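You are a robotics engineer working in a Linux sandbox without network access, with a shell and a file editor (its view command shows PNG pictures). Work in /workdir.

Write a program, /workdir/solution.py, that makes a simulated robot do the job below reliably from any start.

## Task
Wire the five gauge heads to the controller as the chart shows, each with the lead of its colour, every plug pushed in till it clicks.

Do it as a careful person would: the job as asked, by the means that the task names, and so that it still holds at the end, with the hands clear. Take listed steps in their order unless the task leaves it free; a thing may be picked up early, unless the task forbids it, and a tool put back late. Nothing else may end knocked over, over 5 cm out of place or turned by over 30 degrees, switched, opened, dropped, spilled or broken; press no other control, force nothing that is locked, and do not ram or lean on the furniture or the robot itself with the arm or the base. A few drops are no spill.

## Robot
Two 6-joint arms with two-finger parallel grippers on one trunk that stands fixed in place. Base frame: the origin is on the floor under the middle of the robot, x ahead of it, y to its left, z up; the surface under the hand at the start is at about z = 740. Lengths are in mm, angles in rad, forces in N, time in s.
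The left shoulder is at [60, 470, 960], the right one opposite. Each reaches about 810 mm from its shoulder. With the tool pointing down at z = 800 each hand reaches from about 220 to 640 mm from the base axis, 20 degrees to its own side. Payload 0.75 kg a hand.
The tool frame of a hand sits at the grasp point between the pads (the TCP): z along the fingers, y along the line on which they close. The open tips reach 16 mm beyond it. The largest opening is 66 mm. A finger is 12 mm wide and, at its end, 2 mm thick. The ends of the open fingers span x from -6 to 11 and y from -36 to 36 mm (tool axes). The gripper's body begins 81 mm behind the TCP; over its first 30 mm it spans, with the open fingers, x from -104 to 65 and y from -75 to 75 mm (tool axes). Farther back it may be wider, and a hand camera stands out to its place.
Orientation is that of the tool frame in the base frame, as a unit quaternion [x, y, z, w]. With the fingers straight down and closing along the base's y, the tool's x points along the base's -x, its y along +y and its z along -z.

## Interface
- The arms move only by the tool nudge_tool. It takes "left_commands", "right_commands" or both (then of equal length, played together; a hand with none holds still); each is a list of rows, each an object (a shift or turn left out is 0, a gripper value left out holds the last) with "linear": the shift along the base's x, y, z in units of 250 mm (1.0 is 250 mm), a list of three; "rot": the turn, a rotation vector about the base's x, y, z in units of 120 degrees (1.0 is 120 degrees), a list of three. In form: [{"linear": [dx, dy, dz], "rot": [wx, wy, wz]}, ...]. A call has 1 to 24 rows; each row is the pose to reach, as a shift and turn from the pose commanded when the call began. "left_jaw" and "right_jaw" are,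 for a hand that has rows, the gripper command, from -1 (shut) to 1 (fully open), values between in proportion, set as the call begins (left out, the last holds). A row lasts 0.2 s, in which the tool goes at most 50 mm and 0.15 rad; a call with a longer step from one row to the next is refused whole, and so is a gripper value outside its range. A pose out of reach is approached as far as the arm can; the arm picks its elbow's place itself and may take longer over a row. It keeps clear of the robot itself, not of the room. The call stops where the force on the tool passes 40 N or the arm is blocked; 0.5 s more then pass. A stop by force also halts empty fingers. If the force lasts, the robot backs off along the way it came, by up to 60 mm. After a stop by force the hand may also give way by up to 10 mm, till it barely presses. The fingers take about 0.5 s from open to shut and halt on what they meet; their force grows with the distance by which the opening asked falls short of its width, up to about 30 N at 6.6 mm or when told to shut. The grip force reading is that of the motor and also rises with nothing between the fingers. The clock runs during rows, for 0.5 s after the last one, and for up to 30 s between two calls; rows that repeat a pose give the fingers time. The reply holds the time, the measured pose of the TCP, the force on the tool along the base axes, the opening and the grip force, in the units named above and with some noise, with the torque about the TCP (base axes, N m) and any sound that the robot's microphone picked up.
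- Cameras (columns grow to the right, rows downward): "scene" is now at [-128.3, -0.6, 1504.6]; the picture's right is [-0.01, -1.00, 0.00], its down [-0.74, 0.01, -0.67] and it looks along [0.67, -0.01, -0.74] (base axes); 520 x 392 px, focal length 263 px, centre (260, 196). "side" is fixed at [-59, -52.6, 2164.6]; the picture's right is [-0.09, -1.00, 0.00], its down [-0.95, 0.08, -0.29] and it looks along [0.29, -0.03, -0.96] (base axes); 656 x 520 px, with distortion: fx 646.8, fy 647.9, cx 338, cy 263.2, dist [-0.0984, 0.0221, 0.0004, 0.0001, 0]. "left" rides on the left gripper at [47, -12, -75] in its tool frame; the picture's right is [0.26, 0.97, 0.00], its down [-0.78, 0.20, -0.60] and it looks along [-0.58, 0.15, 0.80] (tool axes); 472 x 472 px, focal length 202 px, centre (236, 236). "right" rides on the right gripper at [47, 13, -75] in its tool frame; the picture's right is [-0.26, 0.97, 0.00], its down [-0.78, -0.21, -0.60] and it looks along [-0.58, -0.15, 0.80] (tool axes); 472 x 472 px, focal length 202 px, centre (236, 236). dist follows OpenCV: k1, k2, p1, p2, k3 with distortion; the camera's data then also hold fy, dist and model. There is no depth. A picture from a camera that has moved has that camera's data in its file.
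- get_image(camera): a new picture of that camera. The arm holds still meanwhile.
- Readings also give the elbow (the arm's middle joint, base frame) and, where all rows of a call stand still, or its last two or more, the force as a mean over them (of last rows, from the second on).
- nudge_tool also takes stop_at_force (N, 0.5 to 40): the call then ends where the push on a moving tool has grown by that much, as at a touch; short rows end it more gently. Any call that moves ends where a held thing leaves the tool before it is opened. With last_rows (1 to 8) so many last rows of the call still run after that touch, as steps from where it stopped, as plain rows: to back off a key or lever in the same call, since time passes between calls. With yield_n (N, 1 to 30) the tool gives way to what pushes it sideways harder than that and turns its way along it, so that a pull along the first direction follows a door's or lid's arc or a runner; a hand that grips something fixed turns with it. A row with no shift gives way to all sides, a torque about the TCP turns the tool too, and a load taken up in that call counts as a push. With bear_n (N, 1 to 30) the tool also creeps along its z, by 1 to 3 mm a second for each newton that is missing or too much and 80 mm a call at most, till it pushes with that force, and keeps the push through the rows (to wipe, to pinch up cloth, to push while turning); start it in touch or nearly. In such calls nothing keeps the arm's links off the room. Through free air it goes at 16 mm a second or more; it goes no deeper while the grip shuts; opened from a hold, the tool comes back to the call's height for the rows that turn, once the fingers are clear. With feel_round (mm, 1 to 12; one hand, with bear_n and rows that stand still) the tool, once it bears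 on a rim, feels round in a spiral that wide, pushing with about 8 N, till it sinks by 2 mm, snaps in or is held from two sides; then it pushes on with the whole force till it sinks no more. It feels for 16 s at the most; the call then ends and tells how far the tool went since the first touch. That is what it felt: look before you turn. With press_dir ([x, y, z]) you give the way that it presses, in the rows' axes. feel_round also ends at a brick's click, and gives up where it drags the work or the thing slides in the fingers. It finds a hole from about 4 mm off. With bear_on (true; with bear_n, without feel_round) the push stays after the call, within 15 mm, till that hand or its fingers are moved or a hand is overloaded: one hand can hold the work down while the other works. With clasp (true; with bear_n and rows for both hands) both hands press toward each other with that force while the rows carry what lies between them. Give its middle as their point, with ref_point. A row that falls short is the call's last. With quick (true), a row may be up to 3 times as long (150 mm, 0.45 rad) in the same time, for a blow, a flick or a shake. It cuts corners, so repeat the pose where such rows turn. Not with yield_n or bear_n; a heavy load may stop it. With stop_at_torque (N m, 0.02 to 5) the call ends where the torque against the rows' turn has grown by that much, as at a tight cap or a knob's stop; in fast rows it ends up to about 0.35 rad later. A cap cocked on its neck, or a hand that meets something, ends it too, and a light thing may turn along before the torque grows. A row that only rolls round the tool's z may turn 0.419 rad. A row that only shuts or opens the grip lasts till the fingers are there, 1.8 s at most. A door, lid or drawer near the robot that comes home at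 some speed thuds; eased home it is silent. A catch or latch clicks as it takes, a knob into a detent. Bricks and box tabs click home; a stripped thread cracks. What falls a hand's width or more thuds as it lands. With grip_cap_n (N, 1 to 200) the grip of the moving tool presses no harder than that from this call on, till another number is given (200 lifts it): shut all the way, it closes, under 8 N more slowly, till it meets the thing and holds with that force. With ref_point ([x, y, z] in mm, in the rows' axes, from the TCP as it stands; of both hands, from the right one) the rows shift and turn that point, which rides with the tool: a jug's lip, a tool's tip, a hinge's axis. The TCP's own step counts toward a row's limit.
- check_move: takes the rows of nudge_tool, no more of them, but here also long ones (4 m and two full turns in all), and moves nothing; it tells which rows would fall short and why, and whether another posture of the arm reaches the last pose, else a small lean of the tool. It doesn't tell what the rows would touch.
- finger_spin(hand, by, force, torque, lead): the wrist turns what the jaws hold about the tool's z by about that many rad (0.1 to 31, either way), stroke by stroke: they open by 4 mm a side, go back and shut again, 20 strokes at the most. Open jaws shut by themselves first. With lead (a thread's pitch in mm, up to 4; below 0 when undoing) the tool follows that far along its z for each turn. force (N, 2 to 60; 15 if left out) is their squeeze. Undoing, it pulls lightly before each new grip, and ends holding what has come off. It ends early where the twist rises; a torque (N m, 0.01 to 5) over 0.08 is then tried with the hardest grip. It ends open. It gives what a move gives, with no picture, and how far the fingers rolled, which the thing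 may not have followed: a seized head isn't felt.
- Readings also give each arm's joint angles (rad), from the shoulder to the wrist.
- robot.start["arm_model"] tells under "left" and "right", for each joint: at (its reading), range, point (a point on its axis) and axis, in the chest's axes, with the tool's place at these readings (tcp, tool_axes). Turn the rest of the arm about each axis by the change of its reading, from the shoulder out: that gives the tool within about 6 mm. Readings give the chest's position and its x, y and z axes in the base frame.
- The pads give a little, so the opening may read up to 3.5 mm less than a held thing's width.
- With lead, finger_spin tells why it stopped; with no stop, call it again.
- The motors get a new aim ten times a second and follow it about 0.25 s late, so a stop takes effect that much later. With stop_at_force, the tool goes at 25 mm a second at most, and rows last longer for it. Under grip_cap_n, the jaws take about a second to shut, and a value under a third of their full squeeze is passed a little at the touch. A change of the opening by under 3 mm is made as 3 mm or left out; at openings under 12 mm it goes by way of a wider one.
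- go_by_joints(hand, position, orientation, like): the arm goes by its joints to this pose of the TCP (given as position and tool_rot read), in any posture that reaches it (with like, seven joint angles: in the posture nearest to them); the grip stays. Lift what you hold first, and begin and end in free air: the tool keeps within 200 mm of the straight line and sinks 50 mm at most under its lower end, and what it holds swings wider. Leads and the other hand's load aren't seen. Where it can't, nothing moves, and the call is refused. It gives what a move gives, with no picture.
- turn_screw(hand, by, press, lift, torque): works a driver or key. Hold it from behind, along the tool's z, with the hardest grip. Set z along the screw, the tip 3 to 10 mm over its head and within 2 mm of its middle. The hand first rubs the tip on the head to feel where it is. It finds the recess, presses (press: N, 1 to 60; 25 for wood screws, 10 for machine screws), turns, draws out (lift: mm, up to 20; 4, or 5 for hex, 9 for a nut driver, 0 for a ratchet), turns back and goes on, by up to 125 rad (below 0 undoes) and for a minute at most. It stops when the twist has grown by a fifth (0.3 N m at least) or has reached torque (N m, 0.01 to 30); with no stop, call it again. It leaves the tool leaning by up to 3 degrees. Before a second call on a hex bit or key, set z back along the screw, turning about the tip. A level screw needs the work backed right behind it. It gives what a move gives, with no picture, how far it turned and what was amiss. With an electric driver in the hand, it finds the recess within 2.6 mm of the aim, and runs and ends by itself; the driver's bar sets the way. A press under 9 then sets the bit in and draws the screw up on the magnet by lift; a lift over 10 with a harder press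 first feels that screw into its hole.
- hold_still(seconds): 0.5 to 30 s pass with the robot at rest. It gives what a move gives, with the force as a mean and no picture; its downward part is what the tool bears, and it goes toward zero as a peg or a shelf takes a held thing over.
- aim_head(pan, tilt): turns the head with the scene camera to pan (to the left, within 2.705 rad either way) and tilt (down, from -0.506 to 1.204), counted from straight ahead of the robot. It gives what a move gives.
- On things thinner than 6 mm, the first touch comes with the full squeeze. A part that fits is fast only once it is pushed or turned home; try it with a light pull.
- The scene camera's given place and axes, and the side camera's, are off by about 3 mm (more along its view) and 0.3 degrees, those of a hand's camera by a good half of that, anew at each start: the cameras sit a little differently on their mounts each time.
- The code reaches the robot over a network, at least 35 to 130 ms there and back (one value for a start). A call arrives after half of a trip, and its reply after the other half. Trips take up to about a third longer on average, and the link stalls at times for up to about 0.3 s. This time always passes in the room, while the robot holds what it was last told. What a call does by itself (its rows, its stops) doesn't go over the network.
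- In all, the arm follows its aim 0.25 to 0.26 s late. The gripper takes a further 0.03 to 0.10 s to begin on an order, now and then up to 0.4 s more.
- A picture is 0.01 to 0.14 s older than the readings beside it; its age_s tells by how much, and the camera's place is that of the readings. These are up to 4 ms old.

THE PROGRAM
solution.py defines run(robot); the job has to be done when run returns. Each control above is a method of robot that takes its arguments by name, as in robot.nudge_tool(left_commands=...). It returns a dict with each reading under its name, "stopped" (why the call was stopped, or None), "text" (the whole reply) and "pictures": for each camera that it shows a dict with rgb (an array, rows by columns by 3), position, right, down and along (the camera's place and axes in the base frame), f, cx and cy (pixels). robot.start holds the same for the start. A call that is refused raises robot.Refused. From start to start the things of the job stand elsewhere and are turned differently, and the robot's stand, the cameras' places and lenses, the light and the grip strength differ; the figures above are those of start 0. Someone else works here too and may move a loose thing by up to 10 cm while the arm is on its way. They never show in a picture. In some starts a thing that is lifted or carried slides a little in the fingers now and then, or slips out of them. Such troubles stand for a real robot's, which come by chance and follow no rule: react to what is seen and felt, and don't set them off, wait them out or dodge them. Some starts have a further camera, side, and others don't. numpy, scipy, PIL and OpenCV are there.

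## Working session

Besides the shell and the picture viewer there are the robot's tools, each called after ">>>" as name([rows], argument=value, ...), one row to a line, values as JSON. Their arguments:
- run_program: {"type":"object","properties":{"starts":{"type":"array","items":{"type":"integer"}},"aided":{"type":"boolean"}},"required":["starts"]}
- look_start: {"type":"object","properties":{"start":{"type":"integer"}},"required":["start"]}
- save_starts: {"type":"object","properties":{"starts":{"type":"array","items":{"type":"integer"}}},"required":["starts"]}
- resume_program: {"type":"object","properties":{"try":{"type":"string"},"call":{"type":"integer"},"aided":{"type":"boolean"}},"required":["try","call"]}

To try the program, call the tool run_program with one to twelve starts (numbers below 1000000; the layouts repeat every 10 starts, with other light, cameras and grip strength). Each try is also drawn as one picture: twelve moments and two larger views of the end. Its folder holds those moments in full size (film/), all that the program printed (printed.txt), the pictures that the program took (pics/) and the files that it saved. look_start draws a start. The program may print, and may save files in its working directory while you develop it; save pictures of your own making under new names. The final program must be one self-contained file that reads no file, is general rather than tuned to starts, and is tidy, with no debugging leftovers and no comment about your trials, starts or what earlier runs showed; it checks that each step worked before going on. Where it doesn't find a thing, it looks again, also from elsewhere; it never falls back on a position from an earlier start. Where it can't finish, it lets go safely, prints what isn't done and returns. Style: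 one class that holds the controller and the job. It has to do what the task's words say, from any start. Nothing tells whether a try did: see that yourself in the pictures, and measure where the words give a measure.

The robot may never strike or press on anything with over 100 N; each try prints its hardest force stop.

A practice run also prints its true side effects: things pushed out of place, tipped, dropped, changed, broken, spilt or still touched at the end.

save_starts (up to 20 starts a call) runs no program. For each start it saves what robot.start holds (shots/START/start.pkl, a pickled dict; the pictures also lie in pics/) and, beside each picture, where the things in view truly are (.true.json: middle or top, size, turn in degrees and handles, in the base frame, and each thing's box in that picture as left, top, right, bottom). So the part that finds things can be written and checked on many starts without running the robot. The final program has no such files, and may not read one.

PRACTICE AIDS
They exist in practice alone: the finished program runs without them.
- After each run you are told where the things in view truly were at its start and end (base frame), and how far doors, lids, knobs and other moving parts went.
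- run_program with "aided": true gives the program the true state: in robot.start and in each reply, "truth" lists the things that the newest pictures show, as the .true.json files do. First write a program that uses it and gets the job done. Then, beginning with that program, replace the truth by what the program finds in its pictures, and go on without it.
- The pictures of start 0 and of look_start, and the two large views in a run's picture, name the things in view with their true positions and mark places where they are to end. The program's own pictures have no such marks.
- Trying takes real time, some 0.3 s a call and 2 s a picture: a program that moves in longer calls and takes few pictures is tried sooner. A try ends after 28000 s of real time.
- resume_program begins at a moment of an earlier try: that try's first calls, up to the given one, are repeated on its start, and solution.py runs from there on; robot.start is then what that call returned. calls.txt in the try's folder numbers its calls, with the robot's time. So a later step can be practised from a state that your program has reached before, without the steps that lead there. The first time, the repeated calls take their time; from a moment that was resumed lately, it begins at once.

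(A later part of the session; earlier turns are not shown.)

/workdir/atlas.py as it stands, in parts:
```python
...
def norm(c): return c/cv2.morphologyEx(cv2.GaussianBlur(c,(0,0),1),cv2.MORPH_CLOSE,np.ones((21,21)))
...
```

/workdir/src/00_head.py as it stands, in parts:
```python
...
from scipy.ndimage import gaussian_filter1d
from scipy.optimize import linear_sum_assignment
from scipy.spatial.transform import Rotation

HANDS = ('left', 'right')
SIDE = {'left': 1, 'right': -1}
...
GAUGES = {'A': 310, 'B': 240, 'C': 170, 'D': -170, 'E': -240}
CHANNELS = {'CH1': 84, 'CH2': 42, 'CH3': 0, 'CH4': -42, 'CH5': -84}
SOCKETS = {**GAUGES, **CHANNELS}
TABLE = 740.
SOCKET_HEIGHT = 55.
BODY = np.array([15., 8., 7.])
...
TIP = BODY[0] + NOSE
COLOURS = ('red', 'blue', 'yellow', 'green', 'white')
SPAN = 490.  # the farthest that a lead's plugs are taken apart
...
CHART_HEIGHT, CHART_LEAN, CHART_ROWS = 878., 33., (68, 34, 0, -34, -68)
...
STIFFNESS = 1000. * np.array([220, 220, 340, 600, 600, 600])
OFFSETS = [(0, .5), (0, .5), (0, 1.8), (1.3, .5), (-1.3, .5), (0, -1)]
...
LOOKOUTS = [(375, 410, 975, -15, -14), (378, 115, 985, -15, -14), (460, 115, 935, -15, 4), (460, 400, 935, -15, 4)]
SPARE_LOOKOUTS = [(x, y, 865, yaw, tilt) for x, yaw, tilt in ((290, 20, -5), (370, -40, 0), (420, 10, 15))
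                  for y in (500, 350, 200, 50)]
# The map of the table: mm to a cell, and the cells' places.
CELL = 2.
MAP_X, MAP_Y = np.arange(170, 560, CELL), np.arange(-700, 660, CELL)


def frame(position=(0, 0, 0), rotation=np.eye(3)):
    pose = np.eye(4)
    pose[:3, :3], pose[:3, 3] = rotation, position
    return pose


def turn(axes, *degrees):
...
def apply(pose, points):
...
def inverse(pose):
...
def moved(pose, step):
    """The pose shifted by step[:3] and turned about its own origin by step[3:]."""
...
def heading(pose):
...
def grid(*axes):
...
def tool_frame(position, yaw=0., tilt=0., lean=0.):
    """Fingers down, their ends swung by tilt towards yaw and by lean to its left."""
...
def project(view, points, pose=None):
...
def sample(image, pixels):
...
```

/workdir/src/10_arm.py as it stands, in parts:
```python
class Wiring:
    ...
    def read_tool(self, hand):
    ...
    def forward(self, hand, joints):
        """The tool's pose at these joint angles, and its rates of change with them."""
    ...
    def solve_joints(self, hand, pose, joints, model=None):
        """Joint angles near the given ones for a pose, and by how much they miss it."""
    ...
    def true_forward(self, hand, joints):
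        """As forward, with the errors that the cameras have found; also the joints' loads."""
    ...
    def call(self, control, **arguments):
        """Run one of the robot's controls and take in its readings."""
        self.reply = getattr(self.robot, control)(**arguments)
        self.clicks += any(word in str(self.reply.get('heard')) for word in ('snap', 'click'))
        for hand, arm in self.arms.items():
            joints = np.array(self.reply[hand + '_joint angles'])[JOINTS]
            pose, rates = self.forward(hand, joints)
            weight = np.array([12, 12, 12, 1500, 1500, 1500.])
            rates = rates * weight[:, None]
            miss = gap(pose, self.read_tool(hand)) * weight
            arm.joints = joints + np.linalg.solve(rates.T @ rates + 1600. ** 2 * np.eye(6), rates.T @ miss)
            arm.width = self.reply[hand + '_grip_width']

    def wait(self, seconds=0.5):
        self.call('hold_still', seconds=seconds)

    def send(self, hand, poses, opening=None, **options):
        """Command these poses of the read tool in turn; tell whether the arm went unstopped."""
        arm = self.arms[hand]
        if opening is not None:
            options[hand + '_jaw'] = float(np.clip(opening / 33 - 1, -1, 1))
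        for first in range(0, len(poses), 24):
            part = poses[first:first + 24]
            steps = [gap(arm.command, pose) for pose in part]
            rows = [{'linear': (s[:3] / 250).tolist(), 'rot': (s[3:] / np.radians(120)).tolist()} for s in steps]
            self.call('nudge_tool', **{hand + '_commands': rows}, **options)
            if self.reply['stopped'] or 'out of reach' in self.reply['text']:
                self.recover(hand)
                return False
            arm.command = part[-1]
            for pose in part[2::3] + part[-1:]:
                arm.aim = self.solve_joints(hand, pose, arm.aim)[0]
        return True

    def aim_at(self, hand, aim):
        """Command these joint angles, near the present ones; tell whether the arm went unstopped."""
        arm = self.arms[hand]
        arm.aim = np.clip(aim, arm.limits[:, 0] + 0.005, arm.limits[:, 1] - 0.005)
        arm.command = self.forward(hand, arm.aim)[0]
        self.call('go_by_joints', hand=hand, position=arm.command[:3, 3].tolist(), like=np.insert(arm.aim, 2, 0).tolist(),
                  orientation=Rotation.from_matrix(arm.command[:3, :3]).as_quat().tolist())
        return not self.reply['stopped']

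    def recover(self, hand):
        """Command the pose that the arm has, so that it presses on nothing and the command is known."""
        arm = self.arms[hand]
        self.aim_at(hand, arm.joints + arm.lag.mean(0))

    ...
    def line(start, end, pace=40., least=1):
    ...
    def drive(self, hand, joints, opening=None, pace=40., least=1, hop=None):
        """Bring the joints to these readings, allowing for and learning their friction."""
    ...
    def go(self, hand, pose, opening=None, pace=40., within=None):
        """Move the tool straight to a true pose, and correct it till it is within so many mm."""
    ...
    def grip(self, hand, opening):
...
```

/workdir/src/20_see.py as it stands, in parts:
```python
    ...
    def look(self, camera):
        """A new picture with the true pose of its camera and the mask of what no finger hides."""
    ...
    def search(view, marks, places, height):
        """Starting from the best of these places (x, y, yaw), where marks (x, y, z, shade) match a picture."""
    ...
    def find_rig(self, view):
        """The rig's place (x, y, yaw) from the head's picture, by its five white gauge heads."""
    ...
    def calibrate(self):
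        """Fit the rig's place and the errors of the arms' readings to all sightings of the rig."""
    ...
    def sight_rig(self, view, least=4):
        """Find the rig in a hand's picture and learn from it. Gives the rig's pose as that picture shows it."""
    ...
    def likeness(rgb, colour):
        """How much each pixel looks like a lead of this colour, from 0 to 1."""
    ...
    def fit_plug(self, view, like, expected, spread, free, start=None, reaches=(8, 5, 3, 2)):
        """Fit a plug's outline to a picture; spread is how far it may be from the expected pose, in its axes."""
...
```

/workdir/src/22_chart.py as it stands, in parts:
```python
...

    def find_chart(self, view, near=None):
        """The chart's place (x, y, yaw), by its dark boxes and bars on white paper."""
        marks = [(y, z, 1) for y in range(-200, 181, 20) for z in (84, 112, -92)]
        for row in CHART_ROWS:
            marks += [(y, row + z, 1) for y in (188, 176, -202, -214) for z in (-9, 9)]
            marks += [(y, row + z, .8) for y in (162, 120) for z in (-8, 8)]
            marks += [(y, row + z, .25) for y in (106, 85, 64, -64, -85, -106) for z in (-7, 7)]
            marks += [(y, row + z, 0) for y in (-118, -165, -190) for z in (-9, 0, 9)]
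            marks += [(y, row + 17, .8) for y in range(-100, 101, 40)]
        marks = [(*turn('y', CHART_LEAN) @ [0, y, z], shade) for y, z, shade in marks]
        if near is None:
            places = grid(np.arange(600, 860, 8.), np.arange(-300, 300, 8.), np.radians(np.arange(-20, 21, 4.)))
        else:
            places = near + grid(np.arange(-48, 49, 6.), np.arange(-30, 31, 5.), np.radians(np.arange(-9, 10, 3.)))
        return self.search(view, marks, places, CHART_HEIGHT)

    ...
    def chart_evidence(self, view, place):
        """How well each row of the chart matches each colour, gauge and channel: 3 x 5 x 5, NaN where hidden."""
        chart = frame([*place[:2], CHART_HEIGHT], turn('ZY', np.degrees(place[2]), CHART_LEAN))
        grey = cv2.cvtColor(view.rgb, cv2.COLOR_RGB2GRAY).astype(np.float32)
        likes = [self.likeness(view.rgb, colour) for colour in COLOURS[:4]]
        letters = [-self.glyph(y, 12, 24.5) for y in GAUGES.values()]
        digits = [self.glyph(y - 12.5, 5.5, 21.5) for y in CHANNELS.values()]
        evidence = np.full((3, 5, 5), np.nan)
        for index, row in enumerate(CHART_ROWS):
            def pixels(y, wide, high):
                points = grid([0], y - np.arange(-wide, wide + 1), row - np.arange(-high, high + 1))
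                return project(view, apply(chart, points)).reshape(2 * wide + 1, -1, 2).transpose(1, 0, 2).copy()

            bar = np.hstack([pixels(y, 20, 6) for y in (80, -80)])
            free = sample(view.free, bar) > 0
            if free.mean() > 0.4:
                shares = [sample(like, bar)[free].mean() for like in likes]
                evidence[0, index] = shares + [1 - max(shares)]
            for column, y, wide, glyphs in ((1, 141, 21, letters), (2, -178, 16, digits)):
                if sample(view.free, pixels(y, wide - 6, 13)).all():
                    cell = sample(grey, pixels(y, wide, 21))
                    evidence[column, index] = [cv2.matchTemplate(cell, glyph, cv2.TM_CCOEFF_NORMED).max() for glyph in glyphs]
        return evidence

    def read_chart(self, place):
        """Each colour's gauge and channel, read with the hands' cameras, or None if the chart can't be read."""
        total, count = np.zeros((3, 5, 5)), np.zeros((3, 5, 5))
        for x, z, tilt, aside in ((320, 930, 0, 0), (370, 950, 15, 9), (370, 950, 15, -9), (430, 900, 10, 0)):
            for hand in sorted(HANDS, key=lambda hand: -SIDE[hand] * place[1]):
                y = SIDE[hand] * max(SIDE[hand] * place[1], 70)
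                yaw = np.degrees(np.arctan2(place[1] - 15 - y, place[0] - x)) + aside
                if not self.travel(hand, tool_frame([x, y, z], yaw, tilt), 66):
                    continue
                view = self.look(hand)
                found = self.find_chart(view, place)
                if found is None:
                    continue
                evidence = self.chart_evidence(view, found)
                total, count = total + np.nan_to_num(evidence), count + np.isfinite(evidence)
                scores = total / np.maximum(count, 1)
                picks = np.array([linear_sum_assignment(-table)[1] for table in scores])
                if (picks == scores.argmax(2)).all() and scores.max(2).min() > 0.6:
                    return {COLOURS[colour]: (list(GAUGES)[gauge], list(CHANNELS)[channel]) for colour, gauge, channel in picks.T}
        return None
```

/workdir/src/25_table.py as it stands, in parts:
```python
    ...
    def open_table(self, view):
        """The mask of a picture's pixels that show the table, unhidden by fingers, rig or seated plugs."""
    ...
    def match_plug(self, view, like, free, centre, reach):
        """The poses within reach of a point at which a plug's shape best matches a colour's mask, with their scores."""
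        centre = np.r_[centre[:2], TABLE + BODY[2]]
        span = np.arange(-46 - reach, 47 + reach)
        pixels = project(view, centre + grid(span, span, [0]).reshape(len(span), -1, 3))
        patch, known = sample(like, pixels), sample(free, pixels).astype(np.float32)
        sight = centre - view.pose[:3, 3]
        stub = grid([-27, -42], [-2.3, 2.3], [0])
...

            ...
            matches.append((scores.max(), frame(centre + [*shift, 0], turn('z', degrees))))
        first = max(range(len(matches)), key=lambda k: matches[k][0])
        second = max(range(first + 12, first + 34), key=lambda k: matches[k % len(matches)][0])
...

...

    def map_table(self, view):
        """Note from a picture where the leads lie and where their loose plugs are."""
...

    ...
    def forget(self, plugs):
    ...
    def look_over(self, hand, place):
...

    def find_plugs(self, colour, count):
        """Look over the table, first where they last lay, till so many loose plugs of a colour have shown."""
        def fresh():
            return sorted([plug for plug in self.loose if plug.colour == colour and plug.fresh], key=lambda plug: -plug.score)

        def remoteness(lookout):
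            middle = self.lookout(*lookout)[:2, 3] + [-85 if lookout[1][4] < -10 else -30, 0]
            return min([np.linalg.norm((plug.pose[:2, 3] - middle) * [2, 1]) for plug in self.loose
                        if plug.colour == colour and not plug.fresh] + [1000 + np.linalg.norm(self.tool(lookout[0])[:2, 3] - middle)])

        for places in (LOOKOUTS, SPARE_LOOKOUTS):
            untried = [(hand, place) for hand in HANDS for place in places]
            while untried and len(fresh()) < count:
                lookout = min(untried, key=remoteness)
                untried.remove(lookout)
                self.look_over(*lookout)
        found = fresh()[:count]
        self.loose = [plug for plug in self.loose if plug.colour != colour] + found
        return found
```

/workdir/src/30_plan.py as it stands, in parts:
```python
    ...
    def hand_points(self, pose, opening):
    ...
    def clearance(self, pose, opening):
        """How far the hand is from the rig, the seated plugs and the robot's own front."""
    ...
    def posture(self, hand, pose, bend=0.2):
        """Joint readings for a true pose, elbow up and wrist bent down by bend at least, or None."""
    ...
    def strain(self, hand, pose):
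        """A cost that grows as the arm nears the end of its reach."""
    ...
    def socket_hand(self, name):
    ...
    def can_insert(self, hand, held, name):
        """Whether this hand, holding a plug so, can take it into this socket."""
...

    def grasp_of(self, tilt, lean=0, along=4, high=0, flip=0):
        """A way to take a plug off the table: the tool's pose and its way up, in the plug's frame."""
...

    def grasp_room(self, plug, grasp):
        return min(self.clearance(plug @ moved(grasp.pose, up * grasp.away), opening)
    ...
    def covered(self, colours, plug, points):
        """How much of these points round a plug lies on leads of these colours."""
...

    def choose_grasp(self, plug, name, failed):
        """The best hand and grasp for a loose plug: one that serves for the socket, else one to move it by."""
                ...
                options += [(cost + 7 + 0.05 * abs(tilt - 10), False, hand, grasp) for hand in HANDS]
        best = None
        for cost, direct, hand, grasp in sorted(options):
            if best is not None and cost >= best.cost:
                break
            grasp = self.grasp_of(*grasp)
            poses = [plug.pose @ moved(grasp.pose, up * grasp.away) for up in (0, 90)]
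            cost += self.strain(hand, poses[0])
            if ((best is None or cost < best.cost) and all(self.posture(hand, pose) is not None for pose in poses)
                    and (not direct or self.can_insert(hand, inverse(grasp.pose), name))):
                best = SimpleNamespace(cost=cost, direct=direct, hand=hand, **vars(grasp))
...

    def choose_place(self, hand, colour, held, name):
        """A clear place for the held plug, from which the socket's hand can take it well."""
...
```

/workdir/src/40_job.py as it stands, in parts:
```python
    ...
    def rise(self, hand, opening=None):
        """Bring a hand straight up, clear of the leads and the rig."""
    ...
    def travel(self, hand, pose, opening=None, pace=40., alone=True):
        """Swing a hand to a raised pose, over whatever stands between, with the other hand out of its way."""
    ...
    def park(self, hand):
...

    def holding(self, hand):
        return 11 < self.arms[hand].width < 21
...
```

```bash
cd /workdir && python - <<'E'
s=open('src/22_chart.py').read()
s=s.replace("def find_chart(self, view, near=None):","def find_chart(self, view):")
a=s.index("        if near is None:"); b=s.index("        return self.search(view, marks, places, CHART_HEIGHT)")
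s=s[:a]+"        places = grid(np.arange(600, 860, 8.), np.arange(-300, 300, 8.), np.radians(np.arange(-20, 21, 4.)))\n"+s[b:]
a=s.index("    def read_chart(")
s=s[:a]+'''    def read_chart(self, place):
        """Each colour's gauge and channel, read with the hands' cameras, or None if the chart can't be read."""
        total, count = np.zeros((3, 5, 5)), np.zeros((3, 5, 5))
        for x, z, tilt, aside in ((320, 930, 0, 0), (370, 950, 15, 9), (370, 950, 15, -9), (430, 900, 10, 0)):
            for hand in sorted(HANDS, key=lambda hand: -SIDE[hand] * place[1]):
                y = SIDE[hand] * max(SIDE[hand] * place[1], 70)
                yaw = np.degrees(np.arctan2(place[1] - 15 - y, place[0] - x)) + aside
                view = self.look(hand) if self.travel(hand, tool_frame([x, y, z], yaw, tilt), 66) else None
                found = view and self.find_chart(view)
                evidence = np.zeros((3, 5, 5)) if found is None else self.chart_evidence(view, found)
                legible = evidence.max(2, keepdims=True) > 0.7
                if legible[1:].sum() < 3:
                    continue
                place, total, count = found, total + evidence * legible, count + legible
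                scores = total / np.maximum(count, 1)
                picks = scores.argmax(2)
                if scores.max(2).min() > 0.7 and (np.sort(picks) == np.arange(5)).all():
                    return {COLOURS[colour]: (list(GAUGES)[gauge], list(CHANNELS)[channel]) for colour, gauge, channel in picks.T}
        return None
'''
s=s.replace("evidence = np.full((3, 5, 5), np.nan)","evidence = np.zeros((3, 5, 5))").replace("3 x 5 x 5, NaN where hidden.","3 x 5 x 5, 0 where hidden.")
open('src/22_chart.py','w').write(s)

s=open('src/00_head.py').read()
s=s.replace("from scipy.optimize import linear_sum_assignment\n","")
open('src/00_head.py','w').write(s)

s=open('src/10_arm.py').read()
s=s.replace('''        """Run one of the robot's controls and take in its readings."""
        self.reply = getattr(self.robot, control)(**arguments)
''','''        """Run one of the robot's controls and take in its readings; tell whether it was accepted."""
        try:
            self.reply = getattr(self.robot, control)(**arguments)
        except self.robot.Refused:
            return False
''')
s=s.replace('''            arm.width = self.reply[hand + '_grip_width']

''','''            arm.width = self.reply[hand + '_grip_width']
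        return True

''')
s=s.replace('''            self.call('nudge_tool', **{hand + '_commands': rows}, **options)
            if self.reply['stopped'] or 'out of reach' in self.reply['text']:
                self.recover(hand)
''','''            if not self.call('nudge_tool', **{hand + '_commands': rows}, **options):
                return False
            if self.reply['stopped'] or 'out of reach' in self.reply['text']:
                arm.command, arm.aim = self.read_tool(hand), arm.joints
                self.recover(hand)
''')
a=s.index("        arm.aim = np.clip(aim, arm.limits[:, 0] + 0.005"); b=s.index("    def recover(")
s=s[:a]+'''        aim = np.clip(aim, arm.limits[:, 0] + 0.005, arm.limits[:, 1] - 0.005)
        pose = self.forward(hand, aim)[0]
        if not self.call('go_by_joints', hand=hand, position=pose[:3, 3].tolist(), like=np.insert(aim, 2, 0).tolist(),
                         orientation=Rotation.from_matrix(pose[:3, :3]).as_quat().tolist()):
            return False
        arm.command, arm.aim = (self.read_tool(hand), arm.joints) if self.reply['stopped'] else (pose, aim)
        return not self.reply['stopped']

'''+s[b:]
open('src/10_arm.py','w').write(s)

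s=open('src/25_table.py').read()
s=s.replace('''"""The poses within reach of a point at which a plug's shape best matches a colour's mask, with their scores."""''','''"""How well a plug's shape can match a colour's mask within reach of a point on the table, and at what pose."""''')
a=s.index("        first = max(range(len(matches))"); b=s.index("    def map_table(")
s=s[:a]+'''        return max(matches, key=lambda match: match[0])

    def spot_plugs(self, view, colour, like, free, cover):
        """The loose plugs of one colour that a picture shows, doubtful ones too; cover is its map of that colour."""
        thick, found = cv2.blur(cover, (7, 7)), []
        for _ in range(6):
            row, column = np.unravel_index(thick.argmax(), thick.shape)
            if thick[row, column] < 0.5:
                break
            cv2.circle(thick, (int(column), int(row)), int(26 / CELL), 0, -1)
            score, pose = self.match_plug(view, like, free, [MAP_X[row], MAP_Y[column]], 14)
            fit = self.fit_plug(view, like, pose, [4, 4, .3, .15, .05, .15], free, reaches=(3, 2)) if score > 0.45 else None
            if fit is not None and fit.shown > 0.6 and score + fit.quality / 2 > 0.7 and fit.pose[0, 3] < MAP_X[-1]:
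                found.append(SimpleNamespace(colour=colour, score=score + fit.quality / 2, fresh=True, roll=0, pitch=0,
                                             pose=frame([*fit.pose[:2, 3], pose[2, 3]], turn('z', heading(fit.pose)))))
        return found

'''+s[b:]
a=s.index("    def find_plugs(")
s=s[:a]+'''    def find_plugs(self, colour, count):
        """Look over the table, first where they last lay, till so many loose plugs of a colour have shown."""
        def fresh():
            return sorted([plug for plug in self.loose if plug.colour == colour and plug.fresh], key=lambda plug: -plug.score)

        def remoteness(lookout):
            middle = self.lookout(*lookout)[:2, 3] + [-85 if lookout[1][4] < -10 else -20, 0]
            hints = [np.linalg.norm((plug.pose[:2, 3] - middle) * [2, 1]) + 200 * (plug.score < SURE)
                     for plug in self.loose if plug.colour == colour and not (plug.fresh and plug.score > SURE)]
            return min(hints + [600 + np.linalg.norm(self.tool(lookout[0])[:2, 3] - middle) / 2])

        for places in (LOOKOUTS, SPARE_LOOKOUTS):
            untried = [(hand, place) for hand in HANDS for place in places]
            while untried and sum(plug.score > SURE for plug in fresh()) < count:
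                lookout = min(untried, key=remoteness)
                untried.remove(lookout)
                self.look_over(*lookout)
        found = fresh()[:count]
        self.loose = [plug for plug in self.loose if plug.colour != colour] + found
        return found

    def examine(self, view, plug):
        """Correct a loose plug's pose, roll and pitch from a close picture; tell whether it shows there."""
        def resting(roll):
            return TABLE + 2.1 + np.abs([np.sin(roll), np.cos(roll)]) @ (BODY[1:] - 2.1)

        like, free = self.likeness(view.rgb, plug.colour), self.open_table(view)
        score, flat = self.match_plug(view, like, free, plug.pose[:3, 3], 25)
        sight, fits = flat[:3, 3] - view.pose[:3, 3], []
        for roll in np.radians([0, 30, -30, 60, -60, 90]) if score > 0.4 else ():
            start = moved(flat, sight / sight[2] * (resting(roll) - flat[2, 3])) @ frame(rotation=turn('x', np.degrees(roll)))
            fit = self.fit_plug(view, like, start, [10, 10, 6, .2, .1, .15], free, reaches=(5, 3, 2))
            if fit is not None:
                yaw, pitch, roll = Rotation.from_matrix(fit.pose[:3, :3]).as_euler('ZYX')
                height = fit.pose[2, 3] - resting(roll)
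                merit = fit.quality - 0.02 * abs(height - 1) - 0.1 * (abs(roll) > 0.3)
                fits.append((merit, height, np.degrees([yaw, pitch, roll]), fit))
        merit, height, angles, view.fit = max(fits, key=lambda fit: fit[0], default=(0, 0, 0, None))
        if merit + score < 1.05:
            return False
        plug.pose = frame([*view.fit.pose[:2, 3], TABLE + BODY[2] + np.clip(0.8 * height - 1.5, 0, 25)], turn('z', angles[0]))
        plug.pitch, plug.roll = angles[1], (angles[2] + 90) % 180 - 90
        return True
'''
open('src/25_table.py','w').write(s)
s=open('src/00_head.py').read()
s=s.replace("CELL = 2.\n","CELL = 2.\n").replace("\n\n\ndef frame(","\nSURE = 1.  # the score from which a shape on the table is taken for a plug without a second look\n\n\ndef frame(",1)
open('src/00_head.py','w').write(s)

s=open('src/30_plan.py').read()
a=s.index("    def grasp_of("); b=s.index("    def grasp_room(")
s=s[:a]+'''    def best_tilt(self, name):
        """The tilt of the hand that leaves the arm the most freedom at this socket."""
        aside = abs(self.socket(name)[1, 3])
        return 35 if aside < 190 else 28 if aside < 290 else 21

    def grasp_of(self, tilt, lean=0, along=4, high=0, flip=0):
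        """A way to take a plug off the table: the tool's pose and its way up, in the plug's level frame."""
        pose, away = tool_frame([0, 0, 0], 180 * flip, tilt, lean), turn('ZX', 180 * flip, lean)[:, 2]
        on_body = along > -BODY[0]
        opening = 19 if not on_body else 25 if lean else 28
        pose[:3, 3] = [along, 0, 0] - 16.5 * pose[:3, 2]
        lowest = self.hand_points(pose, opening)[:, 2].min()
        pose[:3, 3] += away / away[2] * ((2.8 if on_body and not lean else 1.8) + high - BODY[2] - lowest)
        return SimpleNamespace(pose=pose, away=away, opening=opening, on_body=on_body, kind=(along, high),
                               tilt=tilt, lean=lean * (1 - 2 * flip), flip=flip)

'''+s[b:]
a=s.index("    def choose_grasp("); b=s.index("        best = None\n        for cost, direct")
s=s[:a]+'''    def choose_grasp(self, plug, name):
        """The best hand and grasp for a loose plug: one that serves for the socket, else one to move it by."""
        others = [colour for colour in COLOURS if colour != plug.colour]
        crowding = {along: self.covered(others, plug.pose, grid(along + np.arange(-7, 7, 2), [-15, -12, -9, 9, 12, 15], [0]))
                    for along in (4, -3, -9, 10, -22, -36)}
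        options = []
        for tilt, lean, flip, along in grid([35, 28, 21, 10, 0], [0, 7, -7, 14, -14, 21, -21, 28, -28], [0, 1], [*crowding]):
            grasp = self.grasp_of(tilt, lean, along, 0, flip)
            room = self.grasp_room(plug.pose, grasp)
            skew = abs((grasp.lean - plug.roll + 90) % 180 - 90)
            fit = 7 if not grasp.on_body else 0.2 * skew if skew < 31 else 9 if skew > 62 else 16
            for high in (0, 3)[:1 + grasp.on_body] if room > 3 else ():
                cost = (fit + 0.08 * abs(lean) + 0.8 * max(0, 12 - room) + 0.6 * high + 0.2 * abs(along - 4) + 2 * flip
                        + (25 - 4 * high) * crowding[along] + 6 * self.failed[plug.colour].count((along, high)))
                kind = (tilt, lean, along, high, flip)
                if tilt > 20 and skew < 23 and abs(along) < 5 and not flip:
                    options.append((cost + 0.12 * abs(tilt - self.best_tilt(name)), True, self.socket_hand(name), kind))
                options += [(cost + 7 + 0.05 * abs(tilt - 10), False, hand, kind) for hand in HANDS]
'''+s[b:]
s=s.replace('''        for cost, direct, hand, grasp in sorted(options):
            if best is not None and cost >= best.cost:
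                break
            grasp = self.grasp_of(*grasp)
''','''        for cost, direct, hand, kind in sorted(options):
            if best is not None and cost >= best.cost:
                break
            grasp, upright = self.grasp_of(*kind), self.grasp_of(kind[0], 0, *kind[2:])
''').replace("self.can_insert(hand, inverse(grasp.pose), name)","self.can_insert(hand, inverse(upright.pose), name)")
a=s.index("    def choose_place(")
s=s[:a]+'''    def choose_place(self, hand, plug, held, name):
        """A clear place for the held plug, with little slack in its lead, from which the socket's hand can take it."""
        now, taker = self.tool(hand) @ held, self.socket_hand(name)
        anchors = [self.socket(other)[:2, 3] - [26, 0] for other in self.seated if self.seated[other] == plug.colour]
        mates = [other.pose[:2, 3] for other in self.loose if other.colour == plug.colour and other is not plug]
        others = [other for other in COLOURS if other != plug.colour]
        footprint = grid(np.arange(-25, 30, 6), np.arange(-20, 21, 4), [0])
        grasp, options = self.grasp_of(35), []
        for yaw in range(-105, 106, 15):
            rotation, twist = turn('z', yaw), abs(yaw - heading(plug.pose)) / 25
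            for x, y in grid(np.arange(255, self.rig[0, 3] - 80, 12), np.arange(-500, 501, 15)) if twist < 4 else ():
                place = frame([x, y, TABLE + BODY[2]], rotation)
                apart = np.linalg.norm(np.reshape(anchors + mates, (-1, 2)) - [x, y], axis=1)
                cost = (np.hypot(x - now[0, 3], y - now[1, 3]) / 90 + twist + np.maximum(400 - apart, 0).sum() / 50
                        + self.strain(hand, place @ inverse(held)) + 2 * self.strain(taker, place @ grasp.pose))
                if cost < 18 and (apart[:len(anchors)] < SPAN - 20).all():
                    options.append((cost + 25 * self.covered(others, place, footprint), place))
        for _, place in sorted(options, key=lambda option: option[0])[:400]:
            poses = [(hand, place @ inverse(held)), (taker, place @ grasp.pose)]
            if all(self.clearance(pose, 30) > 22 and self.posture(who, pose) is not None
                   and self.posture(who, moved(pose, [0, 0, 90])) is not None for who, pose in poses):
                return place
        return None
'''
open('src/30_plan.py','w').write(s)

s=open('src/40_job.py').read()
a=s.index("    def holding(")
s=s[:a]+'''    def holds_body(self, hand):
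        """Whether the fingers are shut on a plug's body, one way or another."""
        return 11.5 < self.arms[hand].width < 18.5

    def fit_held(self, view, colour, held):
        """Where the plug sits in the hand, by that hand's picture if it shows there."""
        free = 1 - cv2.dilate(view.fingers[-SIDE[view.camera]], np.ones((5, 5)))
        like, expected, best = self.likeness(view.rgb, colour), view.tool @ held, None
        for along, pitch in ((0, 0), (5, 0), (-5, 0), (0, 12), (0, -12)):
            fit = self.fit_plug(view, like, expected, [5, 1.5, 4, .04, .15, .03], free,
                                expected @ frame([along, 0, 0], turn('y', pitch)))
            if fit is not None and (best is None or fit.quality > best.quality):
                best = fit
            if best is not None and best.quality > 0.8:
                break
        view.fit = best
        return inverse(view.tool) @ best.pose if best is not None and best.quality > 0.4 else held

    @staticmethod
    def above(plug, grasp, up):
        return plug.pose @ moved(grasp.pose, up * grasp.away)

    def approach(self, plug, name, grasp):
        """Bring a hand just over a plug and look closely. Gives the grasp that then suits it, or None."""
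        for _ in range(3):
            hand, roll = grasp.hand, plug.roll
            if not (self.travel(hand, self.above(plug, grasp, 90), 44) and self.go(hand, self.above(plug, grasp, 42), pace=25)):
                return None
            there = self.examine(self.look(hand), plug)
            if there and abs(plug.roll - roll) < 14 and self.grasp_room(plug.pose, grasp) > 2.5:
                return grasp
            self.go(hand, self.above(plug, grasp, 90), pace=25)
            grasp = self.choose_grasp(plug, name) if there else None
            if grasp is None:
                break
        return None

    def pick(self, plug, grasp):
        """Take a plug off the table. Gives its pose in the tool's frame, or None with the hand empty."""
        hand, arm = grasp.hand, self.arms[grasp.hand]

        def holding():
            return self.holds_body(hand) if grasp.on_body else 2.5 < arm.width < 11.5

        if (self.go(hand, self.above(plug, grasp, 17), grasp.opening, 12, within=2.5)
                and self.go(hand, self.above(plug, grasp, 0), pace=6, within=1.2)):
            held = inverse(self.tool(hand)) @ plug.pose
            held[1, 3] = 0
            self.grip(hand, 0)
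            if holding():
                if self.go(hand, self.above(plug, grasp, 80), pace=20) and holding():
                    if not grasp.on_body:
                        return held
                    # The pads turn the body square to them; one held by its thin side is to be laid down half rolled.
                    held[:3, :3] = self.grasp_of(grasp.tilt, flip=grasp.flip).pose[:3, :3].T @ turn('y', plug.pitch)
                    if arm.width < 13.9:
                        return held @ frame(rotation=turn('x', 40 * np.sign(plug.roll - grasp.lean)))
                    return self.fit_held(self.look(hand), plug.colour, held)
                self.go(hand, self.above(plug, grasp, 3), pace=20)
            self.grip(hand, grasp.opening)
        self.go(hand, self.above(plug, grasp, 90), pace=25)
        return None

    def lay_down(self, hand, held, place):
        """Put the held plug on the table and let go."""
        pose = place @ inverse(held)
        pose[2, 3] += max(1, TABLE + 2.5 - self.hand_points(pose, 28)[:, 2].min())
        if self.travel(hand, moved(pose, [0, 0, 65]), pace=25):
            self.go(hand, moved(pose, [0, 0, 12]), pace=20)
            self.go(hand, pose, pace=6, within=2)
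        self.grip(hand, 30)
        self.rise(hand)

    # -------------------------------------------------------------- the sockets

    def tip_error(self, hand, held, socket):
        """Where the plug's nose is, in the socket's frame."""
        return apply(inverse(socket) @ self.tool(hand) @ held, [TIP, 0, 0])

    def joints_at(self, hand, held, socket, depth, offset=(0, 0)):
        """The readings at which the held plug's nose is so deep in a socket, and so far off its axis."""
        pose = socket @ frame([depth - TIP, *offset]) @ inverse(held)
        return self.solve_joints(hand, pose, self.arms[hand].joints, self.true_forward)[0]

    def run_in(self, hand, held, socket, offset):
        """Lead the nose steadily up to a socket, every joint on one side of its friction. Gives their lag, or None."""
        arm = self.arms[hand]
        way = (self.joints_at(hand, held, socket, 0) > self.joints_at(hand, held, socket, -20)).astype(int)
        if not self.drive(hand, self.joints_at(hand, held, socket, -21, offset), pace=4):
            return None
        lag = np.where((arm.way > 0) == way, arm.aim - arm.joints, arm.lag[way, np.arange(6)])
        for depth in (-17, -13.5, -10.5, -8, -6, -4.8, -4, -3.4):
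            if not self.aim_at(hand, self.joints_at(hand, held, socket, depth, offset) + lag):
                return None
            lag += 0.65 * (arm.aim - arm.joints - lag)
            if depth > -7 and np.abs(self.tip_error(hand, held, socket)[1:] - offset).max() < 0.6:
                break
        return lag

    def press(self, hand, held, socket, offset, lag):
        """Push the plug in with a force that grows as long as it is plainly entering; tell whether it clicked."""
        # A force along the socket's axis bends each joint by its share; commanding that keeps the hand on line.
        tool, rates, _ = self.true_forward(hand, self.arms[hand].joints)
        lever = apply(tool @ held, [TIP, 0, 0]) - tool[:3, 3]
        bend = (rates[:3].T + np.cross(rates[3:].T, lever)) @ socket[:3, 0] / STIFFNESS
        clicks, force, growth, depth = self.clicks, 0, 5, self.tip_error(hand, held, socket)[0]
        for step in range(30):
            clicked = self.clicks > clicks
            target = self.joints_at(hand, held, socket, min(depth, 9.5) + (4 if depth < -3 else 2.5), offset * (depth < 1))
            unstopped = self.aim_at(hand, target + lag + (0.6 if clicked else 1) * force * bend)
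            before, depth = depth, self.tip_error(hand, held, socket)[0]
            if clicked or not self.holds_body(hand) or not unstopped and (growth > 12 or depth < 3.5):
                break
            if not unstopped:
                force, growth = 10, growth + 5
            elif depth - before < 0.8 and step:
                force += growth
            if self.clicks == clicks and force > (10 if depth < 0.5 else 20 if depth < 3.5 else 45):
                break
        self.recover(hand)
        return self.clicks > clicks

    def leave_socket(self, hand):
        self.grip(hand, 27)
        self.go(hand, moved(self.tool(hand), [-14, 0, 42]), pace=12)

    def insert(self, hand, colour, held, name):
        """Take the held plug into a socket. Gives how it is held now, or None once it has left the hand."""
        socket = self.socket(name)

        def before(depth, up):
            return socket @ frame([depth - TIP, 0, up]) @ inverse(held)

        if not self.travel(hand, before(-55, 30), pace=25):
            return held
        for offset in np.array(OFFSETS):
            for depth, up in ((-38, 24), (-31, 4)):
                if not (self.go(hand, before(depth, up), pace=12, within=3) and self.holds_body(hand)):
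                    return held
                view = self.look(hand)
                rig = self.sight_rig(view)
                if rig is not None or up > 10:
                    socket = self.socket(name, rig)
                held = self.fit_held(view, colour, held)
                if not self.can_insert(hand, held, name):
                    return held
            lag = self.run_in(hand, held, socket, offset)
            if lag is not None and self.press(hand, held, socket, offset, lag):
                self.seated[name] = colour
            elif self.holds_body(hand):
                back = -(self.tip_error(hand, held, socket)[0] + 22) * socket[:3, 0]
                self.go(hand, moved(self.tool(hand), back), pace=5)
                if self.tip_error(hand, held, socket)[0] < -4:
                    continue
            self.leave_socket(hand)
            return None
        return held

    def inspect(self, colour, name):
        """How far the plug of this colour stands out of a socket, seen from above, or None if there is none in it."""
        hand = self.socket_hand(name)
        seat = self.socket(name) @ frame([-BODY[0], 0, 0])
        for aside, back in ((12, -25), (35, -35), (-15, -15)):
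            self.rise(hand)
            if not self.travel(hand, tool_frame(seat[:3, 3] + [back, SIDE[hand] * aside, 75], -15 * SIDE[hand], 12), 66):
                continue
            view = self.look(hand)
            like, fits = self.likeness(view.rgb, colour), []
            for out in (0, 5, 10):
                start = seat @ frame([-out, 0, 0])
                fit = self.fit_plug(view, like, start, [5, 1.5, 1, .02, .05, .03], view.free, reaches=(4, 3, 2))
                rear = project(view, apply(start, grid([-12, -18, -24], [-2, 0, 2], [2])))
                if fit is not None and sample(like, rear[None]).mean() > 0.5:
                    fits.append(fit)
            view.fit = max(fits, key=lambda fit: fit.quality, default=None)
            if fits and view.fit.quality > 0.4:
                return -apply(inverse(seat), view.fit.pose[:3, 3])[0]
        return None

    def press_again(self, name, out):
        """Take hold of a plug that stands out of its socket and push it on."""
        hand, socket = self.socket_hand(name), self.socket(name)
        held = inverse(self.grasp_of(self.best_tilt(name), along=1).pose)
        pose = socket @ frame([-BODY[0] - out, 0, 0]) @ inverse(held)
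        if self.travel(hand, moved(pose, [-14, 0, 42]), 27) and self.go(hand, pose, pace=8, within=1):
            held = inverse(self.tool(hand)) @ socket @ frame([-BODY[0] - out, 0, 0])
            self.grip(hand, 0)
            if self.holds_body(hand):
                self.press(hand, held, socket, np.zeros(2), self.arms[hand].aim - self.arms[hand].joints)
        self.leave_socket(hand)

    def check_socket(self, colour, name):
        """Look whether a socket has its plug, push that home if need be, and note the outcome."""
        out = self.inspect(colour, name)
        for _ in range(2):
            if out is not None and out > 3:
                self.seated.pop(name, None)
                self.press_again(name, out)
                out = self.inspect(colour, name)
        self.seated.pop(name, None)
        if out is not None and out <= 3:
            self.seated[name] = colour

    # ------------------------------------------------------------------ the job

    def learn_rig(self):
        """Find the rig with the head's camera, then learn both arms' errors from close pictures of it."""
        for hand in HANDS:
            self.recover(hand)
            self.go(hand, tool_frame([330, 430 * SIDE[hand], 950], 0, 10))
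        for pan, tilt in ((0, .84), (.2, .7), (-.2, .7), (0, 1)):
            self.call('aim_head', pan=pan, tilt=tilt)
            scene = self.look('scene')
            found = self.find_rig(scene)
            if found is not None and self.learn_arms(found):
                return scene
        return None

    def learn_arms(self, place):
        """Sight the rig from several sides with each hand; tell whether both have seen it well enough."""
        self.sightings, self.errors = [], np.zeros(len(self.errors))
        self.errors[:4] = self.errors_prior[:4] = *place[:2], TABLE + SOCKET_HEIGHT, place[2]
        self.calibrate()
        for hand in HANDS:
            far = SIDE[hand] * (self.rig[1, 3] + 20) + 220
            for x, y, z, yaw, tilt in [(-110, far / 2 + 15, 880, 0, 20), (-90, far, 860, 0, 22), (-60, far - 40, 830, -30, 35),
                                       (-60, 60, 830, 30, 35), (-50, 20, 825, 0, 40), (-80, max(far - 80, 90), 850, 60, 15)]:
                if (self.sightings or z > 840) and self.travel(hand, self.lookout(hand, (self.rig[0, 3] + x, y, z, yaw, tilt))):
                    self.sight_rig(self.look(hand))
            self.park(hand)
        return all(sum(seen.hand == hand and seen.misfit < 6 for seen in self.sightings) > 2 for hand in HANDS)

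    def next_plug(self, colour, sockets):
        """Which of a lead's loose plugs goes next, into which socket, and by what grasp."""
        plugs = sorted(self.find_plugs(colour, len(sockets)), key=lambda plug: plug.pose[1, 3] + 2 * heading(plug.pose))
        sockets = sorted(sockets, key=SOCKETS.get)
        if len(plugs) < len(sockets):
            pairs = [(plug, sockets[int(heading(plug.pose) > 0)]) for plug in plugs]
        else:
            pairs = list(zip(plugs, sockets))
        options = []
        for plug, name in pairs:
            grasp = self.choose_grasp(plug, name)
            if grasp is not None:
                # A stiff lead that is pushed together shoves its other plug about, so it is better kept drawn out.
                apart = [np.linalg.norm(other.pose[:3, 3] - self.socket(name)[:3, 3]) for other in plugs if other is not plug]
                options.append((0.6 * grasp.cost + sum(max((SPAN - d) / 30, (d - SPAN - 30) / 100, 0) for d in apart), plug, name, grasp))
        return min(options, key=lambda option: option[0])[1:] if options else None

    def wire(self, colour, sockets):
        """Plug both ends of one lead in, as far as that can be done now."""
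        for _ in range(10):
            empty = [name for name in sockets if name not in self.seated]
            choice = self.next_plug(colour, empty) if empty else None
            if choice is None:
                return
            plug, name, grasp = choice
            if not grasp.direct:
                for place in LOOKOUTS[1:3]:
                    self.cover_from(grasp.hand, place)
            planned, grasp = grasp, self.approach(plug, name, grasp)
            held = grasp and self.pick(plug, grasp)
            for other in self.loose:
                other.fresh = False
            if held is None:
                self.failed[colour].append((grasp or planned).kind)
            else:
                self.deliver(plug, name, grasp, held)
            for hand in HANDS:
                self.rise(hand)

    def deliver(self, plug, name, grasp, held):
        """Put the held plug into its socket, or else lay it where it can be taken better."""
        hand, arm = grasp.hand, self.arms[grasp.hand]
        if 14 < arm.width < 16 and self.can_insert(hand, held, name):
            held = self.insert(hand, plug.colour, held, name)
        elif grasp.direct:
            self.failed[plug.colour].append(grasp.kind)
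        if held is None:
            self.forget([plug])
            self.failed[plug.colour].clear()
            if name not in self.seated:
                self.check_socket(plug.colour, name)
        elif arm.width > 2.5:
            self.rise(hand)
            place = self.choose_place(hand, plug, held, name)
            plug.pose = plug.pose if place is None else place
            self.lay_down(hand, held, plug.pose)

    def wire_all(self, chart):
        """Wire the leads, those nearest the rig first, then check every socket and make good what is amiss."""
        for hand in HANDS:
            for place in LOOKOUTS[1:] + LOOKOUTS[:1]:
                self.look_over(hand, place)
        for _ in range(3):
            waiting = list(chart)
            while waiting:
                colour = max(waiting, key=lambda colour: sum(sorted(
                    plug.pose[0, 3] for plug in self.loose if plug.colour == colour and plug.score > SURE)[-1:]))
                waiting.remove(colour)
                self.wire(colour, chart[colour])
            for _, name, colour in sorted((SOCKETS[name], name, colour) for colour in chart for name in chart[colour]):
                self.check_socket(colour, name)
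            if len(self.seated) == len(SOCKETS):
                break

    def run(self):
        scene = self.learn_rig()
        if scene is None:
            print('Nothing is wired: the gauge heads and their controller were not found.')
            return
        place = self.find_chart(scene)
        chart = self.read_chart(self.rig[:2, 3] + [220, 0] if place is None else place)
        if chart is None:
            print('Nothing is wired: the chart could not be read.')
        else:
            self.wire_all(chart)
            for colour, names in chart.items():
                for name in set(names) - set(self.seated):
                    print(f'Not done: the {colour} lead is not plugged into {name}.')
        for hand in HANDS:
            self.park(hand)
'''
s=s.replace("self.cover_from(grasp.hand, place)","self.look_over(grasp.hand, place)")
open('src/40_job.py','w').write(s)
E
cat t21.py
```

```text
from tools import *
from core import *
import time
np.set_printoptions(precision=2,suppress=True,linewidth=200)
class R: pass
RY=[-110,-55,-60,-160,-58,-58,-12,-111,-58,45]
chart = {'red': ('A', 'CH2'), 'blue': ('B', 'CH4'), 'yellow': ('C', 'CH1'), 'green': ('D', 'CH5'), 'white': ('E', 'CH3')}
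for s in range(10):
    r=R(); r.start=pickle.load(open(f'shots/{s}/start.pkl','rb')); w=Wiring(r); w.rig=frame([516,RY[s],795])
    T={}
    for c in('side','scene','left','right'):
        t=json.load(open(f'shots/{s}/pics/000_{c}.true.json')); t=t if isinstance(t,list) else t.get('things',t.get('truth'))
        for a in t:
            if 'plug' in a['name']: T[a['name'].split()[0],tuple(a['centre'])]=a['yaw']
    if s==0:
        for h in HANDS:
            print([w.posture(h,w.lookout(h,p)) is not None for p in LOOKOUTS+SPARE_LOOKOUTS])
    for col in COLOURS:
        P=sorted([SimpleNamespace(colour=col,pose=frame([c[0],c[1],747],turn('z',y+90))@frame([-2.6,0,0])) for (k,c),y in T.items() if k==col],key=lambda p:heading(p.pose))
        for p,name in zip(P,sorted(chart[col],key=SOCKETS.get)):
            t=time.time(); g=w.choose_grasp(p,name,[]); t=time.time()-t
            print(s,col[0],name,p.pose[:2,3].round(),round(heading(p.pose)),end=' ')
            if g is None: print('NONE'); continue
            print(g.hand[0],'D' if g.direct else 'm',g.tilt,g.lean,g.kind,int(g.pose[1,1]<0),'c%.1f r%.0f %.1fs'%(g.cost,w.grasp_room(p.pose,g),t),end=' ')
            if not g.direct:
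                w.arms[g.hand].joints=w.posture(g.hand,p.pose@moved(g.pose,80*g.away)); t=time.time()
                pl=w.choose_place(g.hand,col,inverse(w.grasp_of(g.tilt,flip=int(g.pose[1,1]<0)).pose),name)
                print('->',None if pl is None else (pl[:2,3],round(heading(pl))),'%.1fs'%(time.time()-t),end='')
            print()
```

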